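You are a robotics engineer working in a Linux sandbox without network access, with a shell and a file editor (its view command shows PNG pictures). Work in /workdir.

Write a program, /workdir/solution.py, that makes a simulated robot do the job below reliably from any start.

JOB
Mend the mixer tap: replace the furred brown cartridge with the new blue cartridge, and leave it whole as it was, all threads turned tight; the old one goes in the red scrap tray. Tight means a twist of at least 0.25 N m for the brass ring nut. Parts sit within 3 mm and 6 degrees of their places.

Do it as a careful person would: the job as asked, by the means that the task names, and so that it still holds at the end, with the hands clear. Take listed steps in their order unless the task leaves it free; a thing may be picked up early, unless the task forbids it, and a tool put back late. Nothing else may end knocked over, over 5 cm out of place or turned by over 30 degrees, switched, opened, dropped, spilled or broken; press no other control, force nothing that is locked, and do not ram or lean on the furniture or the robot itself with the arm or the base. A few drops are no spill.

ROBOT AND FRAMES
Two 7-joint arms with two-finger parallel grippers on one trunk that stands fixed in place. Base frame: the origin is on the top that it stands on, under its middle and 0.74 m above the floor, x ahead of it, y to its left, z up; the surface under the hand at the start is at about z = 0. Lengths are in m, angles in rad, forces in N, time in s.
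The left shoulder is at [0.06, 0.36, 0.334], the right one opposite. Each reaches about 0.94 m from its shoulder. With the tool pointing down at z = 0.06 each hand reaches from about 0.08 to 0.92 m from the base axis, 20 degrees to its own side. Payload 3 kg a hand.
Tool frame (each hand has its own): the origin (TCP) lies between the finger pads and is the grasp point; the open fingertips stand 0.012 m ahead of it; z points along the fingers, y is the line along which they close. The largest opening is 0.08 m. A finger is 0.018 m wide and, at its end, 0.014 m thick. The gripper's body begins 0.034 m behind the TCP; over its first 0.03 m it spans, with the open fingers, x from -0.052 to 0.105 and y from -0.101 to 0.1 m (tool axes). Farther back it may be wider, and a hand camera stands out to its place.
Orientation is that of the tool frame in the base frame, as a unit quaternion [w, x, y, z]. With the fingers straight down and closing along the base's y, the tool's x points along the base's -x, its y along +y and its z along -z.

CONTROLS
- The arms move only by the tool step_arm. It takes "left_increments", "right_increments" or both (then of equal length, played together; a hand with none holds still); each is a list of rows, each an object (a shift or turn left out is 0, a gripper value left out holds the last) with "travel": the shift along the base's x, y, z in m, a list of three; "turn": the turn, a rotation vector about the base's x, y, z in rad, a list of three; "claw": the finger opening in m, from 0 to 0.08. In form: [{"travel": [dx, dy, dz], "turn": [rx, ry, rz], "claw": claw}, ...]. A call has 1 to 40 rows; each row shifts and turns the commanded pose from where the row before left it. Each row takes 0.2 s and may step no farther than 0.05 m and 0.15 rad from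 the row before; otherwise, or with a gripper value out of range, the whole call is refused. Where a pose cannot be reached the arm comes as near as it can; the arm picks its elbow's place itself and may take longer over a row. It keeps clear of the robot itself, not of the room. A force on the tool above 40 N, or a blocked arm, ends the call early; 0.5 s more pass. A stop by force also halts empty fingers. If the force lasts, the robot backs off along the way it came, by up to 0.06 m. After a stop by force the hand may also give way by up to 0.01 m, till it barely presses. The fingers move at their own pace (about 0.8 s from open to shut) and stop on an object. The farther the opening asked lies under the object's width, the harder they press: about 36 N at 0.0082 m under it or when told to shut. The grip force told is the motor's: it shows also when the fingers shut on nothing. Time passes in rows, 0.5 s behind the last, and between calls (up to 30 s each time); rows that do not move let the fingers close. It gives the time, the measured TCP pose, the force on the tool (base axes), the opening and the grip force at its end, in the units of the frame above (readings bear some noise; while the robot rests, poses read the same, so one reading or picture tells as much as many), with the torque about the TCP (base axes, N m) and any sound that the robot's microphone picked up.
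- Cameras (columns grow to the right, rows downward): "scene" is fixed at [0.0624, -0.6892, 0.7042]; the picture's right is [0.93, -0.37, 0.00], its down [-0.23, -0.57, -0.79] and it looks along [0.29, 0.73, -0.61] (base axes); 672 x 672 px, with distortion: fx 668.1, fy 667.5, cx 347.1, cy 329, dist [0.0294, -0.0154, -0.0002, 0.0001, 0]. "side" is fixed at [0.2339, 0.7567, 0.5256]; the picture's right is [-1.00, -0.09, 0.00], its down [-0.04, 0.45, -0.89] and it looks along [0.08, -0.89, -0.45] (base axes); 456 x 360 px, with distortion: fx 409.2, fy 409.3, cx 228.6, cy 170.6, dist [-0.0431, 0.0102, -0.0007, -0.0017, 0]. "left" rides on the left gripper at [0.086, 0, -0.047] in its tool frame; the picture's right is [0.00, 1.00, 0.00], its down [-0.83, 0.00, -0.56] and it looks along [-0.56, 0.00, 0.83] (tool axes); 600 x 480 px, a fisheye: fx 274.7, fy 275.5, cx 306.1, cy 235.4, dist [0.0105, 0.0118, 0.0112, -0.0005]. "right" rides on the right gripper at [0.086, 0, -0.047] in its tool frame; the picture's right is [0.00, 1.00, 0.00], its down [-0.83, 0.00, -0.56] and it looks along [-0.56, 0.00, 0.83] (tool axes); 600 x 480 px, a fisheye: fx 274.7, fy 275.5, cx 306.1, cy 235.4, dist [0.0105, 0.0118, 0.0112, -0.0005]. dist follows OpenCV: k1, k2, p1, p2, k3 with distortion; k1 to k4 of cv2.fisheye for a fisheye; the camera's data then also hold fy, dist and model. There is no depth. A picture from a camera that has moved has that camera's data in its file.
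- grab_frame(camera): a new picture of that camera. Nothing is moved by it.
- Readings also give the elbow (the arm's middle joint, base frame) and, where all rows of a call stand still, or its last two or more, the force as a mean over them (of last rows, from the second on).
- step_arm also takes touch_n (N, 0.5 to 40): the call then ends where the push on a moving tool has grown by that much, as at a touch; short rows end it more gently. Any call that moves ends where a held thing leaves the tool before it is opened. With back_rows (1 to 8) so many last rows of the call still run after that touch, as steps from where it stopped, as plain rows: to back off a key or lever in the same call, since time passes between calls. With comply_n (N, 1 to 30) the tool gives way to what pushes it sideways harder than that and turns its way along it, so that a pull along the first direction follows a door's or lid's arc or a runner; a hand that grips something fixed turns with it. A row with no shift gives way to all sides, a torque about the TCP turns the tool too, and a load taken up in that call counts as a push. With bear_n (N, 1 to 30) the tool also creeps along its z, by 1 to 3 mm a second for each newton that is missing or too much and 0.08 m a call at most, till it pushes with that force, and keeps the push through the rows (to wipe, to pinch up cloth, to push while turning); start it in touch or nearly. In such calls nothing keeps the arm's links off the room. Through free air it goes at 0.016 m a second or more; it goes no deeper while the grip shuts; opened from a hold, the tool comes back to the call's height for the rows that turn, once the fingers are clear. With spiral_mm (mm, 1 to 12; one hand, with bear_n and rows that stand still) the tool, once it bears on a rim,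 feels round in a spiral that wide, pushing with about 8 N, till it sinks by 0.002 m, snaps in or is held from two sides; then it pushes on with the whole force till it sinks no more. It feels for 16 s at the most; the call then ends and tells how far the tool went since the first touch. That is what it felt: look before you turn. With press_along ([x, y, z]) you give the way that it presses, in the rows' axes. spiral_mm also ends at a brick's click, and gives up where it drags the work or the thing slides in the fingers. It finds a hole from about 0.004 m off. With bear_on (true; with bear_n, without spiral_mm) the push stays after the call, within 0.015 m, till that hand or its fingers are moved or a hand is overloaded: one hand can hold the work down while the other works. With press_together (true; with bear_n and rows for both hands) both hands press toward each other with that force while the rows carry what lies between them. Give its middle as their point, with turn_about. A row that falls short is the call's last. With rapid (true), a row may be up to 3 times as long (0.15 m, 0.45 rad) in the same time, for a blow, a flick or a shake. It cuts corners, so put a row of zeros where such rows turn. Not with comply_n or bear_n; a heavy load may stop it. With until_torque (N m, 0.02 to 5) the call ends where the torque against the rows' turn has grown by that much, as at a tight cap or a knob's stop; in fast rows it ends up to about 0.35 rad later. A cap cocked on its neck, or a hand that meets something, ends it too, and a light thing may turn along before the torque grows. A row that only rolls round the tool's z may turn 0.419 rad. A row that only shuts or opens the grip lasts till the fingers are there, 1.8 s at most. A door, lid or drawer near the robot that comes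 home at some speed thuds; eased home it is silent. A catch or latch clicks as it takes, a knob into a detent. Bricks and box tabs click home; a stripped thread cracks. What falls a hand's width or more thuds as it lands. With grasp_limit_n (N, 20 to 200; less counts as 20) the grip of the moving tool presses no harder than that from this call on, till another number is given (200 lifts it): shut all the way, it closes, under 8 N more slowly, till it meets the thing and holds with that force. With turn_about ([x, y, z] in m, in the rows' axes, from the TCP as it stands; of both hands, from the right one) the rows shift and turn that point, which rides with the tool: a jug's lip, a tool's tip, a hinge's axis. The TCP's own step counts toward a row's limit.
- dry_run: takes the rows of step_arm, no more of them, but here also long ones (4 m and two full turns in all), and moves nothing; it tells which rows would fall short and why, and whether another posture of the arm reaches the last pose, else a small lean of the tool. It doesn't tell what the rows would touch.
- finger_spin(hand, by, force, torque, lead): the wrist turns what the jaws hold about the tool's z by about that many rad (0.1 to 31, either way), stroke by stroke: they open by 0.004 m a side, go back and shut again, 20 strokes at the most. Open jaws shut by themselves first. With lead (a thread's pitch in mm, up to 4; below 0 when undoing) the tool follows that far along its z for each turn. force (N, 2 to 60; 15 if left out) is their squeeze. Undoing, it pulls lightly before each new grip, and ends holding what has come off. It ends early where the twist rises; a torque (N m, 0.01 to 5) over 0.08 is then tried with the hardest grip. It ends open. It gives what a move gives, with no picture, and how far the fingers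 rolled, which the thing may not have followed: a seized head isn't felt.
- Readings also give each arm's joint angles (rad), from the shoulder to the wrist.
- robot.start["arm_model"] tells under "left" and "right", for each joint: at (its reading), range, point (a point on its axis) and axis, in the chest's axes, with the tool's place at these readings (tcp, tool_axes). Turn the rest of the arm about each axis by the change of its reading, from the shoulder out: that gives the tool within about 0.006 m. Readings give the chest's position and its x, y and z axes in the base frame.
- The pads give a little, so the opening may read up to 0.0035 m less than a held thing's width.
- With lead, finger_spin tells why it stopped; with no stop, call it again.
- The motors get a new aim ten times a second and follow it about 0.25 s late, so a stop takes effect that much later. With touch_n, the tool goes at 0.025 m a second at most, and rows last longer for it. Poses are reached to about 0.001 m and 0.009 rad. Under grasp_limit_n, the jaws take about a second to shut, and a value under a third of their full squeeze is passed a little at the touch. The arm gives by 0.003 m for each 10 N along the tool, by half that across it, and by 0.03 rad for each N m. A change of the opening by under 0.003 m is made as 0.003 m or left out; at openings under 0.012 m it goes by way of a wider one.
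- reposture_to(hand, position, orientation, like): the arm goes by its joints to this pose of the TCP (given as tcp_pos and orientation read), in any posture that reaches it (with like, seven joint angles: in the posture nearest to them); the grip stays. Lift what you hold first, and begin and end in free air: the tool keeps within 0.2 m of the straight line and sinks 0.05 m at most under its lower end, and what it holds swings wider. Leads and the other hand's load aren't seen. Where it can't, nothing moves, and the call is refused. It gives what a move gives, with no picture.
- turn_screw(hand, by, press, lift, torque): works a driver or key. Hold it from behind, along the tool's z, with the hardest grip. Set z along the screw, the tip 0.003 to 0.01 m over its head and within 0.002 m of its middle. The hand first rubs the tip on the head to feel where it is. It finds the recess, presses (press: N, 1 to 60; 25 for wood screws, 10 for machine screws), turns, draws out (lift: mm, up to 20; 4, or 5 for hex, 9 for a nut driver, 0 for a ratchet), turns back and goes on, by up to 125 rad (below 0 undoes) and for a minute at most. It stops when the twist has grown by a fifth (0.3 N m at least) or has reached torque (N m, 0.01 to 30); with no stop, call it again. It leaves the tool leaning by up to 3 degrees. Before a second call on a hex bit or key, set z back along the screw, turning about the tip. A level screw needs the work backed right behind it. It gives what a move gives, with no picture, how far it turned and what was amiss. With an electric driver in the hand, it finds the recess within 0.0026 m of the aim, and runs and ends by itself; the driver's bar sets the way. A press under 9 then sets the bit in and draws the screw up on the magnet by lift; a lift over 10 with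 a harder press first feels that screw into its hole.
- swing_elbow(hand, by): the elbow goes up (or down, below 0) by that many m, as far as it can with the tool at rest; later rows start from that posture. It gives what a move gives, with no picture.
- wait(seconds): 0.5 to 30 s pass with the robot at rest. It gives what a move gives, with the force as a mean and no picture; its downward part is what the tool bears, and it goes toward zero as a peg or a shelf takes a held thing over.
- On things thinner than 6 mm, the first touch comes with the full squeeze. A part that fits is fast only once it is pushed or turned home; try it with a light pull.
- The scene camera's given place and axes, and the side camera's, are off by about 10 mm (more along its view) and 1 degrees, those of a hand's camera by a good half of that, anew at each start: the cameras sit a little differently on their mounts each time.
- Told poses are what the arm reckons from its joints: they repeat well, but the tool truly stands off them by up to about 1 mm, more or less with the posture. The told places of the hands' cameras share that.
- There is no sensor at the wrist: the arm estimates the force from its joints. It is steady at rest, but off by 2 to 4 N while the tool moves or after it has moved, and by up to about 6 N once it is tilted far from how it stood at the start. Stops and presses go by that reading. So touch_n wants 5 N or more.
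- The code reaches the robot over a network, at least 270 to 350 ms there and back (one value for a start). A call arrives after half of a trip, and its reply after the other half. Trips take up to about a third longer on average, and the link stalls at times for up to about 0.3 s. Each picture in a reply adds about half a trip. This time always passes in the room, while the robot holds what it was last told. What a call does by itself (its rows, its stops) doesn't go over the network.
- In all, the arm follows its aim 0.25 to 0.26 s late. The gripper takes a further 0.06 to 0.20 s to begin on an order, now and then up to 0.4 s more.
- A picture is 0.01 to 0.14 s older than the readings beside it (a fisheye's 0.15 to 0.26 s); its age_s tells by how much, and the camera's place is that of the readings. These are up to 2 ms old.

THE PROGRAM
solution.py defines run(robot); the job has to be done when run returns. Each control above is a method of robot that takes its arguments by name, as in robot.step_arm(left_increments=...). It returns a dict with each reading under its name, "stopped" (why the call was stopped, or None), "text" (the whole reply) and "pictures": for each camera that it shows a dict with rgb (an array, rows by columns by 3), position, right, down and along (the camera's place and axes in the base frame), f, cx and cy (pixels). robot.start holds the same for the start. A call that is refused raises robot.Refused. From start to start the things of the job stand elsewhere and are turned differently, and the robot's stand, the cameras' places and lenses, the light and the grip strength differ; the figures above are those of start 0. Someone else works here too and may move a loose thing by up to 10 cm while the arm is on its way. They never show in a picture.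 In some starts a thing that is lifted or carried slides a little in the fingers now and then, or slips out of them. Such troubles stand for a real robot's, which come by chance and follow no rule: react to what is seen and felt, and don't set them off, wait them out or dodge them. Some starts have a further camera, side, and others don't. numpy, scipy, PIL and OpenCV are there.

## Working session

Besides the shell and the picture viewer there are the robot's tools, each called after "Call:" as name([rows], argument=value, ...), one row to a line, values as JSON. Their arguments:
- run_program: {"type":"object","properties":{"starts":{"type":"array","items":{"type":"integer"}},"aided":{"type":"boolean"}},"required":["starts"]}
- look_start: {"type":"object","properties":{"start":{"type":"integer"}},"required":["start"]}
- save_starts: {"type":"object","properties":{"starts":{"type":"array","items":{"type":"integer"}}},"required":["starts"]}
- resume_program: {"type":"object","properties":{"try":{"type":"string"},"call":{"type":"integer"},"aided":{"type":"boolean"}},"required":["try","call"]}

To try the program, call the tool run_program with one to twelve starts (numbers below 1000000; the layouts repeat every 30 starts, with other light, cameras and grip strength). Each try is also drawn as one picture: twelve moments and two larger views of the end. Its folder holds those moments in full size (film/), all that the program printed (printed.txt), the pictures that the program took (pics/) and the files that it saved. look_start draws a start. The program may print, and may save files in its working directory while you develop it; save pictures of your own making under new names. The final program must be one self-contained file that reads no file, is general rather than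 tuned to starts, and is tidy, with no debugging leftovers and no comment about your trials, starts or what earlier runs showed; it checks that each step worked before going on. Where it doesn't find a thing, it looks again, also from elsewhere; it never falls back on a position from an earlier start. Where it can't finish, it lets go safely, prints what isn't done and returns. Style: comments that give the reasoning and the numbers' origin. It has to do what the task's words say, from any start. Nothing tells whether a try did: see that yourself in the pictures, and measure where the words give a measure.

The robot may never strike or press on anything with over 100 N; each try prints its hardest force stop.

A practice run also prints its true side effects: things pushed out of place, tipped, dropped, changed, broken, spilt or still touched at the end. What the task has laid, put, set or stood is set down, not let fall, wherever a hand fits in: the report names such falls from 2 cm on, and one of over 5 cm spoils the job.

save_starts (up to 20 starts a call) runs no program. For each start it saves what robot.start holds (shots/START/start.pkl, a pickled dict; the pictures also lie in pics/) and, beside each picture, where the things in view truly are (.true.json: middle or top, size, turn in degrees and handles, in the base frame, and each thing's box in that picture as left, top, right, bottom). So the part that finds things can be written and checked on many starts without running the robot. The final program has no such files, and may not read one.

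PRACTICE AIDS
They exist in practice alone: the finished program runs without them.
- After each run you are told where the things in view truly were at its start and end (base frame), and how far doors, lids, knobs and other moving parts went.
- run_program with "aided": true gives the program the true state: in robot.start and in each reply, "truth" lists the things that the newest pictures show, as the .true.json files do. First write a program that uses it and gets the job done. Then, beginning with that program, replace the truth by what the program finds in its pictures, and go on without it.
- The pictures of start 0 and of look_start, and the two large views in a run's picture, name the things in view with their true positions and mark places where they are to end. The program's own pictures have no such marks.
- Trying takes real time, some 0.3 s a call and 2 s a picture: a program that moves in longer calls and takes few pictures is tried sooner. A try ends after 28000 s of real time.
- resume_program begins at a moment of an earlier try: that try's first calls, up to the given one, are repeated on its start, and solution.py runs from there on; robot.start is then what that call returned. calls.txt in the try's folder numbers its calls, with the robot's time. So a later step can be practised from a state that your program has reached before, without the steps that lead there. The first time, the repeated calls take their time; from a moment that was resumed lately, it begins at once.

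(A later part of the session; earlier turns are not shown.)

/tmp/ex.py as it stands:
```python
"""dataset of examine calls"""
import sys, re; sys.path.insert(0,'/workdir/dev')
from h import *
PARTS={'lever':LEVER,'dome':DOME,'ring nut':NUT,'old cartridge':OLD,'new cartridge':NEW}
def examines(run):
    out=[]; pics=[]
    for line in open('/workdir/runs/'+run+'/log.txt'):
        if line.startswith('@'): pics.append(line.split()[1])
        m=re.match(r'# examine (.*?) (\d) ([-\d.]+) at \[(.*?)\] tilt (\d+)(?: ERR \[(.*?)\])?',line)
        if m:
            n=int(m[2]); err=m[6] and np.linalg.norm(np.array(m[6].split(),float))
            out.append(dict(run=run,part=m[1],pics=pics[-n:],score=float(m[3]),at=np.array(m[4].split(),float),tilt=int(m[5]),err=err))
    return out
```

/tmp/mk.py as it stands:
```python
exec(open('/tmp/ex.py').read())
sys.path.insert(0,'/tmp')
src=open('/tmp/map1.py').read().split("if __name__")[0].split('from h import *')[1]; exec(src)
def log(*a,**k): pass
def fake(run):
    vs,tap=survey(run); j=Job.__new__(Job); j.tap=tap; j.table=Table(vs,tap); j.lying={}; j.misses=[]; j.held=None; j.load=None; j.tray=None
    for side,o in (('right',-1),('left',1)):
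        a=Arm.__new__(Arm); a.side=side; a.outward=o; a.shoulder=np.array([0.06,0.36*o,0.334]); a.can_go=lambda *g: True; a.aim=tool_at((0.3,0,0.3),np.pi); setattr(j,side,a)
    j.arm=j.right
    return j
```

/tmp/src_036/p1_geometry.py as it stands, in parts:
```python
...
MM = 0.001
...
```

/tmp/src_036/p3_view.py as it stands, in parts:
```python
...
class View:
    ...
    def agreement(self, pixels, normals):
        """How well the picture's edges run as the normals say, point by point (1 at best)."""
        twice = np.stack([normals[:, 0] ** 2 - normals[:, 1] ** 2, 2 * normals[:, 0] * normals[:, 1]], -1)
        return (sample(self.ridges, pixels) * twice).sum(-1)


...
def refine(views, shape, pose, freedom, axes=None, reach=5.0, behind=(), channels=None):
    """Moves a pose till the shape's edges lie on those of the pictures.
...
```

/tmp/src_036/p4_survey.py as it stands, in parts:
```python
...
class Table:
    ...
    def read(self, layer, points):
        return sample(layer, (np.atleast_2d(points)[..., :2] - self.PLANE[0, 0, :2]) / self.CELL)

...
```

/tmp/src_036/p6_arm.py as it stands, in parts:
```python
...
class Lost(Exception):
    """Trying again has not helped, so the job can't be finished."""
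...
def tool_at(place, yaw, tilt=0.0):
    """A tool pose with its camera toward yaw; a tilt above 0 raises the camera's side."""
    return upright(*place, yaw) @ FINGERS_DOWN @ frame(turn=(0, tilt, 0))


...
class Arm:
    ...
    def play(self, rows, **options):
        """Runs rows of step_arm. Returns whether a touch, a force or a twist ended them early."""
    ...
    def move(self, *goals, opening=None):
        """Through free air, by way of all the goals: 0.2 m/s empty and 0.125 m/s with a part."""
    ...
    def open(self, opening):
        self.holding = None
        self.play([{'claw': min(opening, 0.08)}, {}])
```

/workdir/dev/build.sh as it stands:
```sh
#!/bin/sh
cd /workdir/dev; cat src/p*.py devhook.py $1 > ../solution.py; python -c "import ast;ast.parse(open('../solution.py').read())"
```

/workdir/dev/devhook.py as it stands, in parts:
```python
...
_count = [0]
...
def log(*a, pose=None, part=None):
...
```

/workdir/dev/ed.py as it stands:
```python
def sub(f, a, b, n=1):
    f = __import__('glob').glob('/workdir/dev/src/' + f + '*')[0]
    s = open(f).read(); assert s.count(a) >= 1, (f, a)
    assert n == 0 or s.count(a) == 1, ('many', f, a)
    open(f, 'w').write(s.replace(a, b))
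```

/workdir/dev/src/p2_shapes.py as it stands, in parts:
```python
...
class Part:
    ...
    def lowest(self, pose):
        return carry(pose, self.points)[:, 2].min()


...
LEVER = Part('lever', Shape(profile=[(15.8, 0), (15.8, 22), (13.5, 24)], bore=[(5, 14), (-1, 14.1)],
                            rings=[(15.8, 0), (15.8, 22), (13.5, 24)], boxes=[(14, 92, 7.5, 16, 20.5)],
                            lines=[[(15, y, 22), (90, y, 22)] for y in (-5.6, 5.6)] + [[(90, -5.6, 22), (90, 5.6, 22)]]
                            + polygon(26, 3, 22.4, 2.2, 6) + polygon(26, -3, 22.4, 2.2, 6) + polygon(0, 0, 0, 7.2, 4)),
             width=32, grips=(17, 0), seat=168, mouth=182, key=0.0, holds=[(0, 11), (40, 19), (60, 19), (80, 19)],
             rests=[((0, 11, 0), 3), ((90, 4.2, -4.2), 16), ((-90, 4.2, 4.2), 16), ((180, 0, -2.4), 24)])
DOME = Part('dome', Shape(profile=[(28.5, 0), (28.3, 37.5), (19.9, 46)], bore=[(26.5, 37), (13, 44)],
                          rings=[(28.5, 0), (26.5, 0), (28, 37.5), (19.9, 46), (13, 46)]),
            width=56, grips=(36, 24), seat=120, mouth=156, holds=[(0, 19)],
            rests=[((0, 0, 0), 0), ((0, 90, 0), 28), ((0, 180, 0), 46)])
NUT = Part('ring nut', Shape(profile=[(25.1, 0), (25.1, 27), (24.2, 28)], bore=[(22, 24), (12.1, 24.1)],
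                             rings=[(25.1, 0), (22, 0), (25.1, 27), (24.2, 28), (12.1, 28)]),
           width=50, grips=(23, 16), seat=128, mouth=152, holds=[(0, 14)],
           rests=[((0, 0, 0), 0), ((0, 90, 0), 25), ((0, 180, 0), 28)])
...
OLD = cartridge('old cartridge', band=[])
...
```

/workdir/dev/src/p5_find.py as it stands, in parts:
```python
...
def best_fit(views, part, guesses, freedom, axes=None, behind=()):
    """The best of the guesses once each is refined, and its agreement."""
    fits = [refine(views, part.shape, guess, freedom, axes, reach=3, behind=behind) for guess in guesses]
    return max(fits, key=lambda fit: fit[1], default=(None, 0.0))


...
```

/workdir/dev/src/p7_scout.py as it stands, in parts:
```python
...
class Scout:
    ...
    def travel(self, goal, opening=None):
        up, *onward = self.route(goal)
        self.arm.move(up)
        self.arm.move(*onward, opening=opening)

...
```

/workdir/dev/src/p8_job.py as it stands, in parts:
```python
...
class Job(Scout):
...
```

Call:
run_program(starts=[128,129,130,131,132,133,134,135], aided=true)

```text
start 128: the program ran to its end; ended at 746 s after 429 calls; force stops 0; side effects: none; picture: runs/037_start128/film.png
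truly, at the start (base frame, m): spare mixer tap middle [0.288, -0.1, 0.069], turned -120.0 degrees; blue cartridge middle [0.346, 0.125, 0.039], turned -90.0 degrees; chrome dome middle [0.315, -0.052, 0.143], turned -120.0 degrees; chrome lever middle [0.296, -0.085, 0.18], turned -120.0 degrees; tap scrap top [0.363, -0.351, 0.004], turned -105.0 degrees; mixer tap leaflet middle [0.581, 0.127, 0.133], turned -97.0 degrees; red scrap tray middle [0.363, -0.351, 0.013], turned -105.0 degrees
truly, at the end (base frame, m): spare mixer tap middle [0.288, -0.099, 0.069], turned -120.0 degrees; blue cartridge middle [0.313, -0.052, 0.147], turned -120.0 degrees; chrome dome middle [0.315, -0.052, 0.143], turned -86.0 degrees; chrome lever middle [0.296, -0.085, 0.18], turned -120.0 degrees; furred brown cartridge middle [0.364, -0.354, 0.039], turned 29.0 degrees; tap scrap top [0.363, -0.351, 0.004], turned -105.0 degrees; red scrap tray middle [0.363, -0.351, 0.013], turned -105.0 degrees; folded teal t-shirt middle [0.183, 0.671, 0.03], turned -89.0 degrees
Setback: the part slipped out of the fingers.
Setback: the part slipped out of the fingers.
The tap is mended.

start 129: the program ran to its end; ended at 1055 s after 558 calls; force stops 0; side effects: none; picture: runs/037_start129/film.png
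truly, at the start (base frame, m): spare mixer tap middle [0.32, -0.027, 0.069], turned -93.0 degrees; blue cartridge middle [0.346, 0.225, 0.039], turned -90.0 degrees; chrome dome middle [0.323, 0.027, 0.143], turned -93.0 degrees; chrome lever middle [0.321, -0.01, 0.18], turned -93.0 degrees; tap scrap top [0.332, -0.267, 0.004], turned -70.0 degrees; mixer tap leaflet middle [0.594, 0.229, 0.133], turned -93.0 degrees; white spares tray middle [0.348, 0.225, 0.007], turned -90.0 degrees
truly, at the end (base frame, m): spare mixer tap middle [0.32, -0.027, 0.069], turned -93.0 degrees; blue cartridge middle [0.323, 0.028, 0.147], turned -94.0 degrees; chrome dome middle [0.324, 0.028, 0.143], turned -81.0 degrees; chrome lever middle [0.321, -0.01, 0.18], turned -94.0 degrees; furred brown cartridge middle [0.331, -0.269, 0.039], turned -90.0 degrees; tap scrap top [0.332, -0.267, 0.004], turned -70.0 degrees; red scrap tray middle [0.332, -0.267, 0.013], turned -70.0 degrees; folded teal t-shirt middle [0.183, 0.771, 0.03], turned -89.0 degrees; folded teal t-shirt middle [0.189, 0.776, 0.01], turned -91.0 degrees
Setback: the part slipped out of the fingers.
Setback: the part slipped out of the fingers.
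Setback: the part slipped out of the fingers.
The tap is mended.

start 130: the program ran to its end; ended at 823 s after 456 calls; force stops 0; side effects: none; picture: runs/037_start130/film.png
truly, at the start (base frame, m): spare mixer tap middle [0.249, -0.044, 0.069], turned -135.0 degrees; blue cartridge middle [0.296, 0.175, 0.039], turned -90.0 degrees; chrome dome middle [0.288, -0.005, 0.143], turned -135.0 degrees; chrome lever middle [0.261, -0.032, 0.18], turned -135.0 degrees; tap scrap top [0.335, -0.28, 0.004], turned -77.0 degrees; mixer tap leaflet middle [0.55, 0.148, 0.133], turned -82.0 degrees
truly, at the end (base frame, m): spare mixer tap middle [0.249, -0.044, 0.069], turned -135.0 degrees; blue cartridge middle [0.286, -0.003, 0.147], turned -135.0 degrees; chrome dome middle [0.288, -0.005, 0.143], turned -79.0 degrees; chrome lever middle [0.261, -0.032, 0.18], turned -135.0 degrees; furred brown cartridge middle [0.336, -0.28, 0.039], turned 0.0 degrees; tap scrap top [0.335, -0.28, 0.004], turned -77.0 degrees; red scrap tray middle [0.335, -0.28, 0.013], turned -77.0 degrees; folded teal t-shirt middle [0.133, 0.721, 0.03], turned -89.0 degrees; folded teal t-shirt middle [0.139, 0.726, 0.01], turned -91.0 degrees
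Setback: the part slipped out of the fingers.
Setback: the part slipped out of the fingers.
Setback: the part slipped out of the fingers.
The tap is mended.

start 131: the program ran to its end; ended at 1044 s after 550 calls; force stops 0; side effects: none; picture: runs/037_start131/film.png
truly, at the start (base frame, m): spare mixer tap middle [0.427, -0.03, 0.069], turned -91.0 degrees; blue cartridge middle [0.346, 0.225, 0.039], turned -90.0 degrees; chrome dome middle [0.427, 0.025, 0.143], turned -91.0 degrees; chrome lever middle [0.427, -0.013, 0.18], turned -91.0 degrees; tap scrap top [0.368, -0.266, 0.004], turned -97.0 degrees; mixer tap leaflet middle [0.633, 0.194, 0.133], turned -89.0 degrees
truly, at the end (base frame, m): spare mixer tap middle [0.427, -0.03, 0.069], turned -91.0 degrees; blue cartridge middle [0.426, 0.025, 0.147], turned -90.0 degrees; chrome dome middle [0.427, 0.025, 0.143], turned -98.0 degrees; chrome lever middle [0.427, -0.013, 0.18], turned -91.0 degrees; furred brown cartridge middle [0.367, -0.269, 0.039], turned -60.0 degrees; tap scrap top [0.368, -0.266, 0.004], turned -97.0 degrees; red scrap tray middle [0.368, -0.266, 0.013], turned -97.0 degrees; folded teal t-shirt middle [0.183, 0.771, 0.03], turned -89.0 degrees; folded teal t-shirt middle [0.189, 0.776, 0.01], turned -91.0 degrees
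Setback: the part slipped out of the fingers.
Setback: the part slipped out of the fingers.
Setback: the part slipped out of the fingers.
Setback: the part slipped out of the fingers.
Setback: the part slipped out of the fingers.
The tap is mended.

start 132: the program ran to its end; ended at 1030 s after 522 calls; force stops 0; side effects: none; picture: runs/037_start132/film.png
truly, at the start (base frame, m): spare mixer tap middle [0.314, -0.066, 0.069], turned -90.0 degrees; blue cartridge middle [0.296, 0.175, 0.039], turned -90.0 degrees; chrome dome middle [0.314, -0.011, 0.143], turned -90.0 degrees; chrome lever middle [0.314, -0.049, 0.18], turned -90.0 degrees; tap scrap top [0.291, -0.282, 0.004], turned -98.0 degrees; mixer tap leaflet middle [0.532, 0.135, 0.133], turned -91.0 degrees; red scrap tray middle [0.291, -0.282, 0.013], turned -98.0 degrees
truly, at the end (base frame, m): spare mixer tap middle [0.314, -0.066, 0.069], turned -90.0 degrees; blue cartridge middle [0.313, -0.012, 0.147], turned -90.0 degrees; chrome dome middle [0.314, -0.011, 0.143], turned -82.0 degrees; chrome lever middle [0.314, -0.049, 0.18], turned -90.0 degrees; furred brown cartridge middle [0.289, -0.282, 0.039], turned -89.0 degrees; tap scrap top [0.287, -0.282, 0.004], turned -97.0 degrees; red scrap tray middle [0.287, -0.282, 0.013], turned -97.0 degrees; folded teal t-shirt middle [0.133, 0.721, 0.03], turned -89.0 degrees; folded teal t-shirt middle [0.139, 0.726, 0.01], turned -91.0 degrees
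Setback: the part slipped out of the fingers.
Setback: the part slipped out of the fingers.
The tap is mended.

start 133: the program ran to its end; ended at 747 s after 454 calls; force stops 0; side effects: none; picture: runs/037_start133/film.png
truly, at the start (base frame, m): spare mixer tap middle [0.333, 0.005, 0.069], turned -137.0 degrees; blue cartridge middle [0.346, 0.275, 0.039], turned -90.0 degrees; chrome dome middle [0.373, 0.043, 0.143], turned -137.0 degrees; chrome lever middle [0.345, 0.017, 0.18], turned -137.0 degrees; tap scrap top [0.343, -0.238, 0.004], turned -86.0 degrees; mixer tap leaflet middle [0.608, 0.241, 0.133], turned -88.0 degrees; red scrap tray middle [0.343, -0.238, 0.013], turned -86.0 degrees; white spares tray middle [0.348, 0.275, 0.007], turned -90.0 degrees
truly, at the end (base frame, m): spare mixer tap middle [0.333, 0.005, 0.069], turned -137.0 degrees; blue cartridge middle [0.371, 0.044, 0.147], turned -136.0 degrees; chrome dome middle [0.373, 0.043, 0.143], turned -85.0 degrees; chrome lever middle [0.345, 0.017, 0.18], turned -137.0 degrees; furred brown cartridge middle [0.343, -0.24, 0.039], turned 0.0 degrees; tap scrap top [0.343, -0.238, 0.004], turned -86.0 degrees; red scrap tray middle [0.343, -0.238, 0.013], turned -86.0 degrees; folded teal t-shirt middle [0.183, 0.821, 0.03], turned -89.0 degrees; folded teal t-shirt middle [0.189, 0.827, 0.01], turned -91.0 degrees
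Setback: the part slipped out of the fingers.
Setback: the part slipped out of the fingers.
Setback: the part slipped out of the fingers.
The tap is mended.

start 134: the program ran to its end; ended at 1108 s after 546 calls; force stops 0; side effects: tap lever was dropped, not set down; tap nut was dropped, not set down; tap new was dropped, not set down; picture: runs/037_start134/film.png
truly, at the start (base frame, m): spare mixer tap middle [0.232, 0.066, 0.069], turned -100.0 degrees; blue cartridge middle [0.296, 0.275, 0.039], turned -90.0 degrees; chrome dome middle [0.242, 0.12, 0.143], turned -100.0 degrees; chrome lever middle [0.235, 0.083, 0.18], turned -100.0 degrees; tap scrap top [0.302, -0.202, 0.004], turned -83.0 degrees; mixer tap leaflet middle [0.556, 0.226, 0.133], turned -97.0 degrees
truly, at the end (base frame, m): spare mixer tap middle [0.232, 0.066, 0.069], turned -100.0 degrees; blue cartridge middle [0.24, 0.121, 0.147], turned -100.0 degrees; chrome dome middle [0.242, 0.12, 0.143], turned -66.0 degrees; chrome lever middle [0.235, 0.083, 0.18], turned -100.0 degrees; furred brown cartridge middle [0.302, -0.204, 0.039], turned 31.0 degrees; tap scrap top [0.301, -0.202, 0.004], turned -83.0 degrees; red scrap tray middle [0.301, -0.202, 0.013], turned -83.0 degrees; folded teal t-shirt middle [0.133, 0.821, 0.03], turned -89.0 degrees; folded teal t-shirt middle [0.139, 0.826, 0.01], turned -91.0 degrees
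Setback: the part slipped out of the fingers.
Setback: the part slipped out of the fingers.
Setback: the part slipped out of the fingers.
The tap is mended.

start 135: the program ran to its end; ended at 1197 s after 636 calls; force stops 0; side effects: none; picture: runs/037_start135/film.png
truly, at the start (base frame, m): spare mixer tap middle [0.319, -0.11, 0.069], turned -123.0 degrees; blue cartridge middle [0.296, 0.125, 0.039], turned -90.0 degrees; chrome dome middle [0.349, -0.064, 0.143], turned -123.0 degrees; chrome lever middle [0.328, -0.096, 0.18], turned -123.0 degrees; tap scrap top [0.31, -0.406, 0.004], turned -92.0 degrees; mixer tap leaflet middle [0.58, 0.057, 0.133], turned -89.0 degrees; white spares tray middle [0.298, 0.125, 0.007], turned -90.0 degrees; red scrap tray middle [0.31, -0.406, 0.013], turned -92.0 degrees
truly, at the end (base frame, m): spare mixer tap middle [0.319, -0.11, 0.069], turned -123.0 degrees; blue cartridge middle [0.348, -0.062, 0.147], turned -122.0 degrees; chrome dome middle [0.349, -0.064, 0.143], turned 169.0 degrees; chrome lever middle [0.328, -0.096, 0.18], turned -123.0 degrees; furred brown cartridge middle [0.311, -0.405, 0.039], turned 32.0 degrees; tap scrap top [0.31, -0.406, 0.004], turned -92.0 degrees; red scrap tray middle [0.31, -0.406, 0.013], turned -92.0 degrees
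Setback: the part slipped out of the fingers.
Setback: the part slipped out of the fingers.
Setback: the part slipped out of the fingers.
The tap is mended.
```

```bash
cd /workdir/runs; for s in 134 131 135; do echo == $s; grep -E '^# (STEP fit|DROP|TROUB|grasp|placing|examine .* 0\.(1[7-9]|[2-9]))' 037_start$s/log.txt | sed -n '5,$p' | cut -c1-130; done; grep -c BUG 037*/log.txt
```

```text
== 134
# placing [ 0.3025 -0.203   0.004 ] lean 1
# STEP fit new cartridge
# grasp right None skew 15
# DROP new cartridge
# TROUBLE the part slipped out of the fingers
# examine new cartridge 3 0.39 at [0.302 0.276 0.039] tilt 1 ERR [ 1.4 -2.3 -0.2] dyaw 88.2 truetilt 0
# grasp right None skew 1
# STEP fit ring nut
# grasp right None skew 0
# DROP ring nut
# TROUBLE the part slipped out of the fingers
# examine ring nut 2 0.51 at [ 0.523 -0.363  0.014] tilt 1 ERR [ 0.7 -0.9 -0.4]  truetilt 0
# grasp right None skew 1
# STEP fit dome
# grasp right None skew 0
# STEP fit lever
# grasp right None skew 1
# DROP lever
# TROUBLE the part slipped out of the fingers
# examine lever 4 0.39 at [ 0.378 -0.148  0.011] tilt 179 ERR [ 0.6 -0.2 -0.8] dyaw -0.3 truetilt 179
# grasp right None skew 125
# placing [ 0.45 -0.17  0.  ] lean 95
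# examine lever 4 0.33 at [ 0.486 -0.148  0.012] tilt 89 ERR [-0.2  0.2 -1.2] dyaw -0.1 truetilt 90
# grasp right None skew 69
# placing [ 0.45 -0.17  0.  ] lean 33
# examine lever 4 0.4 at [ 0.471 -0.204  0.008] tilt 10 ERR [-0.1 -0.4 -0.5] dyaw -0.3 truetilt 11
# grasp right None skew 0
== 131
# examine lever 4 0.34 at [ 0.321 -0.119  0.024] tilt 14 ERR [-0.1  1.  -0.3] dyaw 0.2 truetilt 15
# grasp right None skew 10
# placing [ 0.27 -0.01  0.  ] lean 10
# placing [ 0.55 -0.25  0.  ] lean 0
# TROUBLE the part slipped out of the fingers
# examine dome 4 0.34 at [ 0.554 -0.258  0.022] tilt 0 ERR [ 0.3  0.8 -1.4]  truetilt 0
# grasp right None skew 0
# placing [ 0.55 -0.25  0.  ] lean 1
# placing [ 0.5  -0.35  0.  ] lean 0
# placing [ 0.368  -0.2681  0.004 ] lean 1
# STEP fit new cartridge
# grasp right None skew 1
# DROP new cartridge
# TROUBLE the part slipped out of the fingers
# examine new cartridge 4 0.36 at [0.349 0.233 0.038] tilt 1 ERR [-0.5 -0.1 -1.4] dyaw -3.4 truetilt 0
# grasp right None skew 1
# STEP fit ring nut
# grasp right None skew 0
# DROP ring nut
# TROUBLE the part slipped out of the fingers
# examine ring nut 4 0.49 at [ 0.499 -0.351  0.013] tilt 0 ERR [ 1.   0.2 -1. ]  truetilt 0
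# grasp right None skew 0
# STEP fit dome
# grasp right None skew 0
# STEP fit lever
# grasp right None skew 1
# DROP lever
# TROUBLE the part slipped out of the fingers
# examine lever 4 0.37 at [ 0.22  -0.013  0.008] tilt 10 ERR [-0.6 -0.2 -0.2] dyaw -0.1 truetilt 11
# grasp right None skew 0
== 135
# placing [ 0.31  -0.405  0.004] lean 1
# STEP fit new cartridge
# grasp right None skew 0
# DROP new cartridge
# TROUBLE the part slipped out of the fingers
# examine new cartridge 4 0.38 at [0.298 0.126 0.038] tilt 1 ERR [ 1.  -0.2 -1.1] dyaw -3.5 truetilt 0
# grasp right None skew 1
# STEP fit ring nut
# grasp right None skew 0
# STEP fit dome
# grasp right None skew 0
# DROP dome
# TROUBLE the part slipped out of the fingers
# examine dome 4 0.36 at [ 0.45  -0.459  0.012] tilt 179 ERR [  0.1  -0.  -10.6]  truetilt 0
# grasp right None skew 130
# placing [ 0.49 -0.47  0.  ] lean 94
# examine dome 4 0.35 at [ 0.497 -0.469  0.027] tilt 89 ERR [-0.1  0.2 -1. ]  truetilt 90
# grasp right None skew 64
# placing [ 0.45 -0.46  0.  ] lean 2
# examine dome 4 0.37 at [ 0.451 -0.459  0.022] tilt 0 ERR [-0.3 -0.2 -1.1]  truetilt 0
# grasp right None skew 0
# STEP fit lever
# grasp right None skew 1
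# DROP lever
# TROUBLE the part slipped out of the fingers
# examine lever 4 0.36 at [ 0.404 -0.285  0.01 ] tilt 179 ERR [-0.1 -0.2 -1.8] dyaw 0.3 truetilt 179
# grasp right None skew 160
# placing [ 0.45 -0.35  0.  ] lean 99
# examine lever 4 0.31 at [ 0.481 -0.324  0.011] tilt 89 ERR [-0.1 -0.2 -1.9] dyaw -0.3 truetilt 90
# grasp right None skew 69
# placing [ 0.45 -0.35  0.  ] lean 18
# examine lever 4 0.36 at [ 0.483 -0.321  0.007] tilt 10 ERR [ 0.2 -0.5 -0.6] dyaw -0.6 truetilt 11
# grasp right None skew 1
037_start128/log.txt:0
037_start129/log.txt:0
037_start130/log.txt:0
037_start131/log.txt:0
037_start132/log.txt:0
037_start133/log.txt:0
037_start134/log.txt:0
037_start135/log.txt:0
```

```bash
cd /workdir/runs; grep -B3 -E 'examine dome 4 0.36' 037_start135/log.txt | cut -c1-200; cat 03[3-7]*/log.txt | grep -E '^# examine' | python -c "
import sys,re,numpy as np
for l in sys.stdin:
    m=re.match(r'# examine (.*?) (\d) ([-\d.]+) at \[(.*?)\] tilt (\d+) ERR \[(.*?)\].*truetilt (\d+)',l)
    if m and float(m[3])>0.17:
        e=np.array(m[6].split(),float)
        if np.linalg.norm(e)>4.5 or abs(int(m[5])-int(m[7]))>8: print(l.strip())
"
```

```text
[631.8] r p=[ 0.5002 -0.4422  0.2531] yaw=-34.6 lean=[-0.1 -0.1] F=[-0.5 -0.2 -2.3] Tz=-0.19 w=0.0799 g=0 j7=-2.61 
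@ 055_examine-look_round_dome
# candidates dome [(0.35, [0.45, -0.459, 0.022]), (0.1, [0.451, -0.464, 0.018]), (0.36, [0.45, -0.459, 0.012])]
# examine dome 4 0.36 at [ 0.45  -0.459  0.012] tilt 179 ERR [  0.1  -0.  -10.6]  truetilt 0
# examine new cartridge 1 0.41 at [0.242 0.277 0.036] tilt 1 ERR [-4.   2.1 -4. ] dyaw -4.6 truetilt 0
# examine dome 4 0.36 at [ 0.45  -0.459  0.012] tilt 179 ERR [  0.1  -0.  -10.6]  truetilt 0
```

```bash
cd /workdir/dev; python - <<'EOF'
from ed import sub
sub('p5', '''    """The best of the guesses once each is refined, and its agreement."""
    fits = [refine(views, part.shape, guess, freedom, axes, reach=3, behind=behind) for guess in guesses]
''', '''    """The best of the guesses once each is refined, and its agreement; that is 0 if it has sunk into the table."""
    fits = [refine(views, part.shape, guess, freedom, axes, reach=3, behind=behind) for guess in guesses]
    fits = [(pose, agreement * (part.lowest(pose) > -5 * MM)) for pose, agreement in fits]
''')
open('d9.py','w').write('''
# one part is thrown to the far left (or toward the robot), to exercise the left arm
_persist = Job.persist; _park = Job.park; _scrap = Job.see_tray
_st = dict(rng=None, part=None, done=False, pics=0)
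def _persist2(self, step, part=None):
    if part is None: return _persist(self, step)
    if _st['rng'] is None:
        _st['rng'] = np.random.default_rng(int(1e4 * self.right.place[0]) + SEED)
        _st['part'] = (LEVER, DOME, NUT, OLD)[_st['rng'].integers(4)]
    log('STEP', step.__name__, part.name)
    _st['pics'] = _count[0]
    if _st['done']: raise SystemExit
    return _persist(self, step, part)
Job.persist = _persist2
def _throw(self):
    if _st['done'] or self.held is None or self.load is not _st['part']: return
    _st['done'] = True
    x = _st['rng'].uniform(0.27, 0.36)
    self.travel(tool_at((x, 0.25, 0.25), -np.pi / 2 - 0.3))
    self.arm.move(tool_at((x, 0.40, 0.18), -np.pi / 2 - 0.3, 0.6))
    held = self.arm.holding; self.arm.holding = None
    rows = [{'travel': [0, 0.03, -0.01]} for _ in range(4)]; rows[0]['claw'] = min(held + 0.012, 0.08)
    self.arm.play(rows + [{}] * 4)
    log('DROP', _st['part'].name)
    self.arm.holding = held
    self.arm.play([{'claw': 0.0}, {}])
def _park2(self, part): _throw(self); return _park(self, part)
def _tray2(self): _throw(self); return _scrap(self)
Job.park = _park2; Job.see_tray = _tray2
_look1 = Arm.look
def _look2(self):
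    if _count[0] - _st['pics'] > CAP: _st['pics'] = _count[0]; raise Lost('picture cap')
    return _look1(self)
Arm.look = _look2
_run = run
def run(robot):
    with contextlib.suppress(SystemExit): _run(robot)
SEED, CAP = 1, 130
''')
EOF
./build.sh d9.py
```

```text
(no output)
```

Call:
run_program(starts=[136,137,138,139,150,151], aided=true)

```text
start 136: the program ran to its end; ended at 168 s after 98 calls; force stops 0; side effects: none; picture: runs/038_start136/film.png
truly, at the start (base frame, m): spare mixer tap middle [0.25, 0.092, 0.069], turned -79.0 degrees; blue cartridge middle [0.346, 0.325, 0.039], turned -90.0 degrees; chrome dome middle [0.239, 0.146, 0.143], turned -79.0 degrees; chrome lever middle [0.247, 0.109, 0.18], turned -79.0 degrees; tap scrap top [0.363, -0.2, 0.004], turned -112.0 degrees; mixer tap leaflet middle [0.608, 0.272, 0.133], turned -85.0 degrees; white spares tray middle [0.348, 0.325, 0.007], turned -90.0 degrees; red scrap tray middle [0.363, -0.2, 0.013], turned -112.0 degrees
truly, at the end (base frame, m): spare mixer tap middle [0.25, 0.092, 0.069], turned -79.0 degrees; blue cartridge middle [0.346, 0.325, 0.039], turned -90.0 degrees; brass ring nut middle [0.239, 0.146, 0.142], turned -79.0 degrees; chrome dome middle [0.51, -0.25, 0.023], turned -120.0 degrees; chrome lever middle [0.47, -0.129, 0.008], turned 164.0 degrees; furred brown cartridge middle [0.238, 0.146, 0.147], turned -79.0 degrees; tap scrap top [0.363, -0.2, 0.004], turned -112.0 degrees; red scrap tray middle [0.363, -0.2, 0.013], turned -112.0 degrees; folded teal t-shirt middle [0.183, 0.871, 0.03], turned -89.0 degrees; folded teal t-shirt middle [0.189, 0.876, 0.01], turned -91.0 degrees
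Setback: a pose was out of reach.

start 137: the program ran to its end; ended at 327 s after 178 calls; force stops 0; side effects: none; picture: runs/038_start137/film.png
truly, at the start (base frame, m): spare mixer tap middle [0.272, -0.124, 0.069], turned -16.0 degrees; blue cartridge middle [0.296, 0.125, 0.039], turned -90.0 degrees; chrome dome middle [0.22, -0.11, 0.143], turned -16.0 degrees; chrome lever middle [0.256, -0.12, 0.18], turned -16.0 degrees; tap scrap top [0.349, -0.411, 0.004], turned -117.0 degrees; mixer tap leaflet middle [0.551, 0.093, 0.133], turned -84.0 degrees; red scrap tray middle [0.349, -0.411, 0.013], turned -117.0 degrees
truly, at the end (base frame, m): spare mixer tap middle [0.272, -0.124, 0.069], turned -16.0 degrees; blue cartridge middle [0.296, 0.125, 0.039], turned -90.0 degrees; brass ring nut middle [0.299, 0.01, 0.014], turned 20.0 degrees; chrome dome middle [0.49, -0.46, 0.023], turned -121.0 degrees; chrome lever middle [0.428, -0.319, 0.008], turned 180.0 degrees; furred brown cartridge middle [0.348, -0.414, 0.039], turned -31.0 degrees; tap scrap top [0.349, -0.411, 0.004], turned -117.0 degrees; red scrap tray middle [0.349, -0.411, 0.013], turned -117.0 degrees
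Setback: a pose was out of reach.

start 138: the program ran to its end; ended at 263 s after 151 calls; force stops 0; side effects: none; picture: runs/038_start138/film.png
truly, at the start (base frame, m): spare mixer tap middle [0.26, -0.02, 0.069], turned -63.0 degrees; blue cartridge middle [0.246, 0.225, 0.039], turned -90.0 degrees; chrome dome middle [0.235, 0.028, 0.143], turned -63.0 degrees; chrome lever middle [0.252, -0.005, 0.18], turned -63.0 degrees; tap scrap top [0.264, -0.307, 0.004], turned -76.0 degrees; mixer tap leaflet middle [0.53, 0.218, 0.133], turned -89.0 degrees
truly, at the end (base frame, m): spare mixer tap middle [0.26, -0.02, 0.069], turned -63.0 degrees; blue cartridge middle [0.246, 0.225, 0.039], turned -90.0 degrees; brass ring nut middle [0.48, -0.41, 0.014], turned -64.0 degrees; chrome dome middle [0.42, -0.321, 0.023], turned -120.0 degrees; chrome lever middle [0.409, -0.21, 0.008], turned 179.0 degrees; tap scrap top [0.264, -0.307, 0.004], turned -76.0 degrees; red scrap tray middle [0.264, -0.307, 0.013], turned -76.0 degrees; folded teal t-shirt middle [0.083, 0.771, 0.03], turned -89.0 degrees; folded teal t-shirt middle [0.089, 0.776, 0.01], turned -91.0 degrees; wooden linen tray middle [0.408, 0.815, 0.015], turned -90.0 degrees
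Setback: a pose was out of reach.

start 139: the program ran to its end; ended at 265 s after 152 calls; force stops 0; side effects: none; picture: runs/038_start139/film.png
truly, at the start (base frame, m): spare mixer tap middle [0.259, 0.052, 0.069], turned -118.0 degrees; blue cartridge middle [0.296, 0.275, 0.039], turned -90.0 degrees; chrome dome middle [0.284, 0.101, 0.143], turned -118.0 degrees; chrome lever middle [0.266, 0.067, 0.18], turned -118.0 degrees; tap scrap top [0.308, -0.231, 0.004], turned -74.0 degrees; mixer tap leaflet middle [0.539, 0.187, 0.133], turned -95.0 degrees; white spares tray middle [0.298, 0.275, 0.007], turned -90.0 degrees
truly, at the end (base frame, m): spare mixer tap middle [0.259, 0.052, 0.069], turned -118.0 degrees; blue cartridge middle [0.296, 0.275, 0.039], turned -90.0 degrees; brass ring nut middle [0.531, -0.37, 0.014], turned -121.0 degrees; chrome dome middle [0.43, -0.33, 0.023], turned -120.0 degrees; chrome lever middle [0.432, -0.191, 0.008], turned 135.0 degrees; furred brown cartridge middle [0.283, 0.101, 0.147], turned -118.0 degrees; tap scrap top [0.308, -0.231, 0.004], turned -74.0 degrees; red scrap tray middle [0.308, -0.231, 0.013], turned -74.0 degrees; folded teal t-shirt middle [0.133, 0.821, 0.03], turned -89.0 degrees; folded teal t-shirt middle [0.139, 0.826, 0.01], turned -91.0 degrees
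Setback: a pose was out of reach.

start 150: the program ran to its end; ended at 130 s after 74 calls; force stops 0; side effects: none; picture: runs/038_start150/film.png
truly, at the start (base frame, m): spare mixer tap middle [0.251, -0.028, 0.069], turned -116.0 degrees; blue cartridge middle [0.246, 0.225, 0.039], turned -90.0 degrees; chrome dome middle [0.275, 0.021, 0.143], turned -116.0 degrees; chrome lever middle [0.258, -0.013, 0.18], turned -116.0 degrees; tap scrap top [0.246, -0.278, 0.004], turned -70.0 degrees; mixer tap leaflet middle [0.512, 0.168, 0.133], turned -84.0 degrees; white spares tray middle [0.248, 0.225, 0.007], turned -90.0 degrees
truly, at the end (base frame, m): spare mixer tap middle [0.251, -0.028, 0.069], turned -116.0 degrees; blue cartridge middle [0.246, 0.225, 0.039], turned -90.0 degrees; chrome dome middle [0.275, 0.021, 0.143], turned -116.0 degrees; chrome lever middle [0.356, -0.209, 0.008], turned 150.0 degrees; tap scrap top [0.246, -0.278, 0.004], turned -70.0 degrees; red scrap tray middle [0.246, -0.278, 0.013], turned -70.0 degrees; mixer tap leaflet middle [0.512, 0.168, 0.133], turned -84.0 degrees; folded teal t-shirt middle [0.083, 0.771, 0.03], turned -89.0 degrees; folded teal t-shirt middle [0.089, 0.776, 0.01], turned -91.0 degrees
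Setback: a pose was out of reach.

start 151: the program ran to its end; ended at 136 s after 78 calls; force stops 0; side effects: none; picture: runs/038_start151/film.png
truly, at the start (base frame, m): spare mixer tap middle [0.379, -0.044, 0.069], turned -81.0 degrees; blue cartridge middle [0.346, 0.225, 0.039], turned -90.0 degrees; chrome dome middle [0.37, 0.01, 0.143], turned -81.0 degrees; chrome lever middle [0.376, -0.027, 0.18], turned -81.0 degrees; tap scrap top [0.389, -0.286, 0.004], turned -84.0 degrees; mixer tap leaflet middle [0.622, 0.225, 0.133], turned -88.0 degrees; red scrap tray middle [0.389, -0.286, 0.013], turned -84.0 degrees
truly, at the end (base frame, m): spare mixer tap middle [0.379, -0.044, 0.069], turned -81.0 degrees; blue cartridge middle [0.346, 0.225, 0.039], turned -90.0 degrees; brass ring nut middle [0.37, 0.01, 0.142], turned -81.0 degrees; chrome dome middle [0.37, 0.01, 0.143], turned -81.0 degrees; chrome lever middle [0.51, -0.199, 0.008], turned 165.0 degrees; furred brown cartridge middle [0.368, 0.01, 0.147], turned -81.0 degrees; tap scrap top [0.389, -0.286, 0.004], turned -84.0 degrees; red scrap tray middle [0.389, -0.286, 0.013], turned -84.0 degrees; folded teal t-shirt middle [0.183, 0.771, 0.03], turned -89.0 degrees; folded teal t-shirt middle [0.189, 0.776, 0.01], turned -91.0 degrees; mixer tap leaflet middle [0.622, 0.225, 0.133], turned -88.0 degrees
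Setback: a pose was out of reach.
```

```bash
cd /workdir/dev; grep -h "out of reach" /workdir/runs/038_start15[01]/log.txt | cut -c1-260; python - <<'EOF'
s=open('d9.py').read()
s=s.replace('''    self.travel(tool_at((x, 0.25, 0.25), -np.pi / 2 - 0.3))
    self.arm.move(tool_at((x, 0.40, 0.18), -np.pi / 2 - 0.3, 0.6))
''','''    self.travel(tool_at((x, 0.22, 0.25), -np.pi / 2 - 0.3))
    with contextlib.suppress(Trouble): self.arm.move(tool_at((x, 0.34, 0.2), -np.pi / 2 - 0.3, 0.4), tool_at((x, 0.43, 0.14), -np.pi / 2 - 0.3, 0.7))
''').replace("SEED, CAP = 1, 130","SEED, CAP = 1, 130")
s=s.replace("0.03, -0.01]","0.03, 0]").replace("self.arm.play(rows + [{}] * 4)","self.arm.play(rows + [{}] * 4); self.arm.play([{}] * 5)")
open('d9.py','w').write(s)
EOF
python - <<'EOF'
exec(open('/tmp/mk.py').read())
print(tool_at((0.3,0.4,0.18),-np.pi/2-0.3,0.6)[:3,2])
EOF
```

```text
[108.5] r p=[0.2814 0.3313 0.2122] yaw=-107.3 lean=[-17.5   5.5] F=[ 0.3 -0.9 -0.3] Tz=-0.06 w=0.0312 g=38 j7=0.07 right hand out of reach, approached as far as the arm can: row 4 (row 4: the arm is stretched; short by 0.005 m and 0.017 rad)
# TROUBLE a pose was out of reach
[115.4] r p=[0.3149 0.3263 0.2137] yaw=-107.1 lean=[-16.9   5.1] F=[ 1.1 -1.8  0.3] Tz=-0.10 w=0.0313 g=39 j7=0.04 right hand out of reach, approached as far as the arm can: row 4 (row 4: the arm is stretched; short by 0.01 m and 0.035 rad)
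# TROUBLE a pose was out of reach
[-0.1669 -0.5394 -0.8253]
```

```bash
cd /workdir/dev; sed -i 's/-np.pi \/ 2 - 0.3, 0.4)/-np.pi \/ 2 - 0.3, -0.4)/; s/-np.pi \/ 2 - 0.3, 0.7)/-np.pi \/ 2 - 0.3, -0.7)/' d9.py; grep -n "tool_at" d9.py; ./build.sh d9.py
```

```text
19:    self.travel(tool_at((x, 0.22, 0.25), -np.pi / 2 - 0.3))
20:    with contextlib.suppress(Trouble): self.arm.move(tool_at((x, 0.34, 0.2), -np.pi / 2 - 0.3, -0.4), tool_at((x, 0.43, 0.14), -np.pi / 2 - 0.3, -0.7))
```

Call:
run_program(starts=[136,137,138,139,150,151], aided=true)

```text
start 136: the program ran to its end; ended at 1153 s after 469 calls; force stops 0; side effects: none; picture: runs/039_start136/film.png
truly, at the start (base frame, m): spare mixer tap middle [0.25, 0.092, 0.069], turned -79.0 degrees; blue cartridge middle [0.346, 0.325, 0.039], turned -90.0 degrees; chrome dome middle [0.239, 0.146, 0.143], turned -79.0 degrees; chrome lever middle [0.247, 0.109, 0.18], turned -79.0 degrees; tap scrap top [0.363, -0.2, 0.004], turned -112.0 degrees; mixer tap leaflet middle [0.608, 0.272, 0.133], turned -85.0 degrees; white spares tray middle [0.348, 0.325, 0.007], turned -90.0 degrees; red scrap tray middle [0.363, -0.2, 0.013], turned -112.0 degrees
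truly, at the end (base frame, m): spare mixer tap middle [0.25, 0.092, 0.069], turned -79.0 degrees; blue cartridge middle [0.346, 0.325, 0.039], turned -90.0 degrees; brass ring nut middle [0.239, 0.146, 0.142], turned -79.0 degrees; chrome dome middle [0.499, -0.24, 0.023], turned -38.0 degrees; chrome lever middle [0.469, -0.13, 0.008], turned 165.0 degrees; furred brown cartridge middle [0.238, 0.146, 0.147], turned -79.0 degrees; tap scrap top [0.363, -0.2, 0.004], turned -112.0 degrees; red scrap tray middle [0.363, -0.2, 0.013], turned -112.0 degrees; folded teal t-shirt middle [0.183, 0.871, 0.03], turned -89.0 degrees; folded teal t-shirt middle [0.189, 0.876, 0.01], turned -91.0 degrees
Setback: the part slipped out of the fingers.

start 137: the program ran to its end; ended at 8244 s after 18106 calls; force stops 0; side effects: none; picture: runs/039_start137/film.png
truly, at the start (base frame, m): spare mixer tap middle [0.272, -0.124, 0.069], turned -16.0 degrees; blue cartridge middle [0.296, 0.125, 0.039], turned -90.0 degrees; chrome dome middle [0.22, -0.11, 0.143], turned -16.0 degrees; chrome lever middle [0.256, -0.12, 0.18], turned -16.0 degrees; tap scrap top [0.349, -0.411, 0.004], turned -117.0 degrees; mixer tap leaflet middle [0.551, 0.093, 0.133], turned -84.0 degrees; red scrap tray middle [0.349, -0.411, 0.013], turned -117.0 degrees
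truly, at the end (base frame, m): spare mixer tap middle [0.272, -0.124, 0.069], turned -16.0 degrees; blue cartridge middle [0.296, 0.125, 0.039], turned -90.0 degrees; brass ring nut middle [0.299, 0.01, 0.014], turned 19.0 degrees; chrome dome middle [0.488, -0.46, 0.023], turned -126.0 degrees; chrome lever middle [0.428, -0.32, 0.008], turned 180.0 degrees; furred brown cartridge middle [0.349, -0.41, 0.039], turned 147.0 degrees; tap scrap top [0.349, -0.412, 0.004], turned -117.0 degrees; red scrap tray middle [0.349, -0.412, 0.013], turned -117.0 degrees
Setback: the part slipped out of the fingers.
Setback: a pose was out of reach.
Setback: the part slipped out of the fingers.
Setback: the part slipped out of the fingers.

start 138: the program ran to its end; ended at 1567 s after 723 calls; force stops 0; side effects: none; picture: runs/039_start138/film.png
truly, at the start (base frame, m): spare mixer tap middle [0.26, -0.02, 0.069], turned -63.0 degrees; blue cartridge middle [0.246, 0.225, 0.039], turned -90.0 degrees; chrome dome middle [0.235, 0.028, 0.143], turned -63.0 degrees; chrome lever middle [0.252, -0.005, 0.18], turned -63.0 degrees; tap scrap top [0.264, -0.307, 0.004], turned -76.0 degrees; mixer tap leaflet middle [0.53, 0.218, 0.133], turned -89.0 degrees
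truly, at the end (base frame, m): spare mixer tap middle [0.26, -0.02, 0.069], turned -63.0 degrees; blue cartridge middle [0.246, 0.225, 0.039], turned -90.0 degrees; brass ring nut middle [0.382, -0.42, 0.014], turned -30.0 degrees; chrome dome middle [0.383, -0.365, 0.023], turned -123.0 degrees; chrome lever middle [0.409, -0.21, 0.008], turned 180.0 degrees; furred brown cartridge middle [0.233, 0.028, 0.147], turned -63.0 degrees; tap scrap top [0.264, -0.307, 0.004], turned -76.0 degrees; red scrap tray middle [0.264, -0.307, 0.013], turned -76.0 degrees; folded teal t-shirt middle [0.083, 0.771, 0.03], turned -89.0 degrees; folded teal t-shirt middle [0.089, 0.776, 0.01], turned -91.0 degrees; wooden linen tray middle [0.408, 0.815, 0.015], turned -90.0 degrees
Setback: the part slipped out of the fingers.
Setback: the fingers met something at the ring nut.
Setback: the ring nut did not come down on the bare top.

start 139: the program ran to its end; ended at 5376 s after 13794 calls; force stops 0; side effects: none; picture: runs/039_start139/film.png
truly, at the start (base frame, m): spare mixer tap middle [0.259, 0.052, 0.069], turned -118.0 degrees; blue cartridge middle [0.296, 0.275, 0.039], turned -90.0 degrees; chrome dome middle [0.284, 0.101, 0.143], turned -118.0 degrees; chrome lever middle [0.266, 0.067, 0.18], turned -118.0 degrees; tap scrap top [0.308, -0.231, 0.004], turned -74.0 degrees; mixer tap leaflet middle [0.539, 0.187, 0.133], turned -95.0 degrees; white spares tray middle [0.298, 0.275, 0.007], turned -90.0 degrees
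truly, at the end (base frame, m): spare mixer tap middle [0.259, 0.052, 0.069], turned -118.0 degrees; blue cartridge middle [0.296, 0.275, 0.039], turned -90.0 degrees; brass ring nut middle [0.532, -0.372, 0.014], turned -132.0 degrees; chrome dome middle [0.43, -0.331, 0.023], turned -120.0 degrees; chrome lever middle [0.431, -0.191, 0.008], turned 135.0 degrees; furred brown cartridge middle [0.283, 0.101, 0.147], turned -118.0 degrees; tap scrap top [0.308, -0.231, 0.004], turned -74.0 degrees; red scrap tray middle [0.308, -0.231, 0.013], turned -74.0 degrees; folded teal t-shirt middle [0.133, 0.821, 0.03], turned -89.0 degrees; folded teal t-shirt middle [0.139, 0.826, 0.01], turned -91.0 degrees
Setback: the part slipped out of the fingers.
Setback: a pose was out of reach.

start 150: the program ran to its end; ended at 4665 s after 12268 calls; force stops 0; side effects: none; picture: runs/039_start150/film.png
truly, at the start (base frame, m): spare mixer tap middle [0.251, -0.028, 0.069], turned -116.0 degrees; blue cartridge middle [0.246, 0.225, 0.039], turned -90.0 degrees; chrome dome middle [0.275, 0.021, 0.143], turned -116.0 degrees; chrome lever middle [0.258, -0.013, 0.18], turned -116.0 degrees; tap scrap top [0.246, -0.278, 0.004], turned -70.0 degrees; mixer tap leaflet middle [0.512, 0.168, 0.133], turned -84.0 degrees; white spares tray middle [0.248, 0.225, 0.007], turned -90.0 degrees
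truly, at the end (base frame, m): spare mixer tap middle [0.251, -0.028, 0.069], turned -116.0 degrees; blue cartridge middle [0.246, 0.225, 0.039], turned -90.0 degrees; brass ring nut middle [0.275, 0.021, 0.142], turned -116.0 degrees; chrome dome middle [0.275, 0.021, 0.143], turned -116.0 degrees; chrome lever middle [0.393, -0.185, 0.008], turned 88.0 degrees; furred brown cartridge middle [0.273, 0.022, 0.147], turned -116.0 degrees; tap scrap top [0.246, -0.278, 0.004], turned -70.0 degrees; red scrap tray middle [0.246, -0.278, 0.013], turned -70.0 degrees; mixer tap leaflet middle [0.512, 0.168, 0.133], turned -84.0 degrees; white spares tray middle [0.248, 0.225, 0.007], turned -90.0 degrees; folded teal t-shirt middle [0.083, 0.771, 0.03], turned -89.0 degrees; folded teal t-shirt middle [0.089, 0.776, 0.01], turned -91.0 degrees
Setback: the part slipped out of the fingers.
Setback: a pose was out of reach.

start 151: the program ran to its end; ended at 5599 s after 14769 calls; force stops 0; side effects: none; picture: runs/039_start151/film.png
truly, at the start (base frame, m): spare mixer tap middle [0.379, -0.044, 0.069], turned -81.0 degrees; blue cartridge middle [0.346, 0.225, 0.039], turned -90.0 degrees; chrome dome middle [0.37, 0.01, 0.143], turned -81.0 degrees; chrome lever middle [0.376, -0.027, 0.18], turned -81.0 degrees; tap scrap top [0.389, -0.286, 0.004], turned -84.0 degrees; mixer tap leaflet middle [0.622, 0.225, 0.133], turned -88.0 degrees; red scrap tray middle [0.389, -0.286, 0.013], turned -84.0 degrees
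truly, at the end (base frame, m): spare mixer tap middle [0.379, -0.044, 0.069], turned -81.0 degrees; blue cartridge middle [0.346, 0.225, 0.039], turned -90.0 degrees; brass ring nut middle [0.37, 0.01, 0.142], turned -81.0 degrees; chrome dome middle [0.37, 0.01, 0.143], turned -81.0 degrees; chrome lever middle [0.586, -0.192, 0.008], turned 40.0 degrees; furred brown cartridge middle [0.368, 0.01, 0.147], turned -81.0 degrees; tap scrap top [0.389, -0.286, 0.004], turned -84.0 degrees; red scrap tray middle [0.389, -0.286, 0.013], turned -84.0 degrees; mixer tap leaflet middle [0.622, 0.225, 0.133], turned -88.0 degrees; folded teal t-shirt middle [0.183, 0.771, 0.03], turned -89.0 degrees; folded teal t-shirt middle [0.189, 0.776, 0.01], turned -91.0 degrees
Setback: the part slipped out of the fingers.
Setback: a pose was out of reach.
Setback: the part slipped out of the fingers.
```

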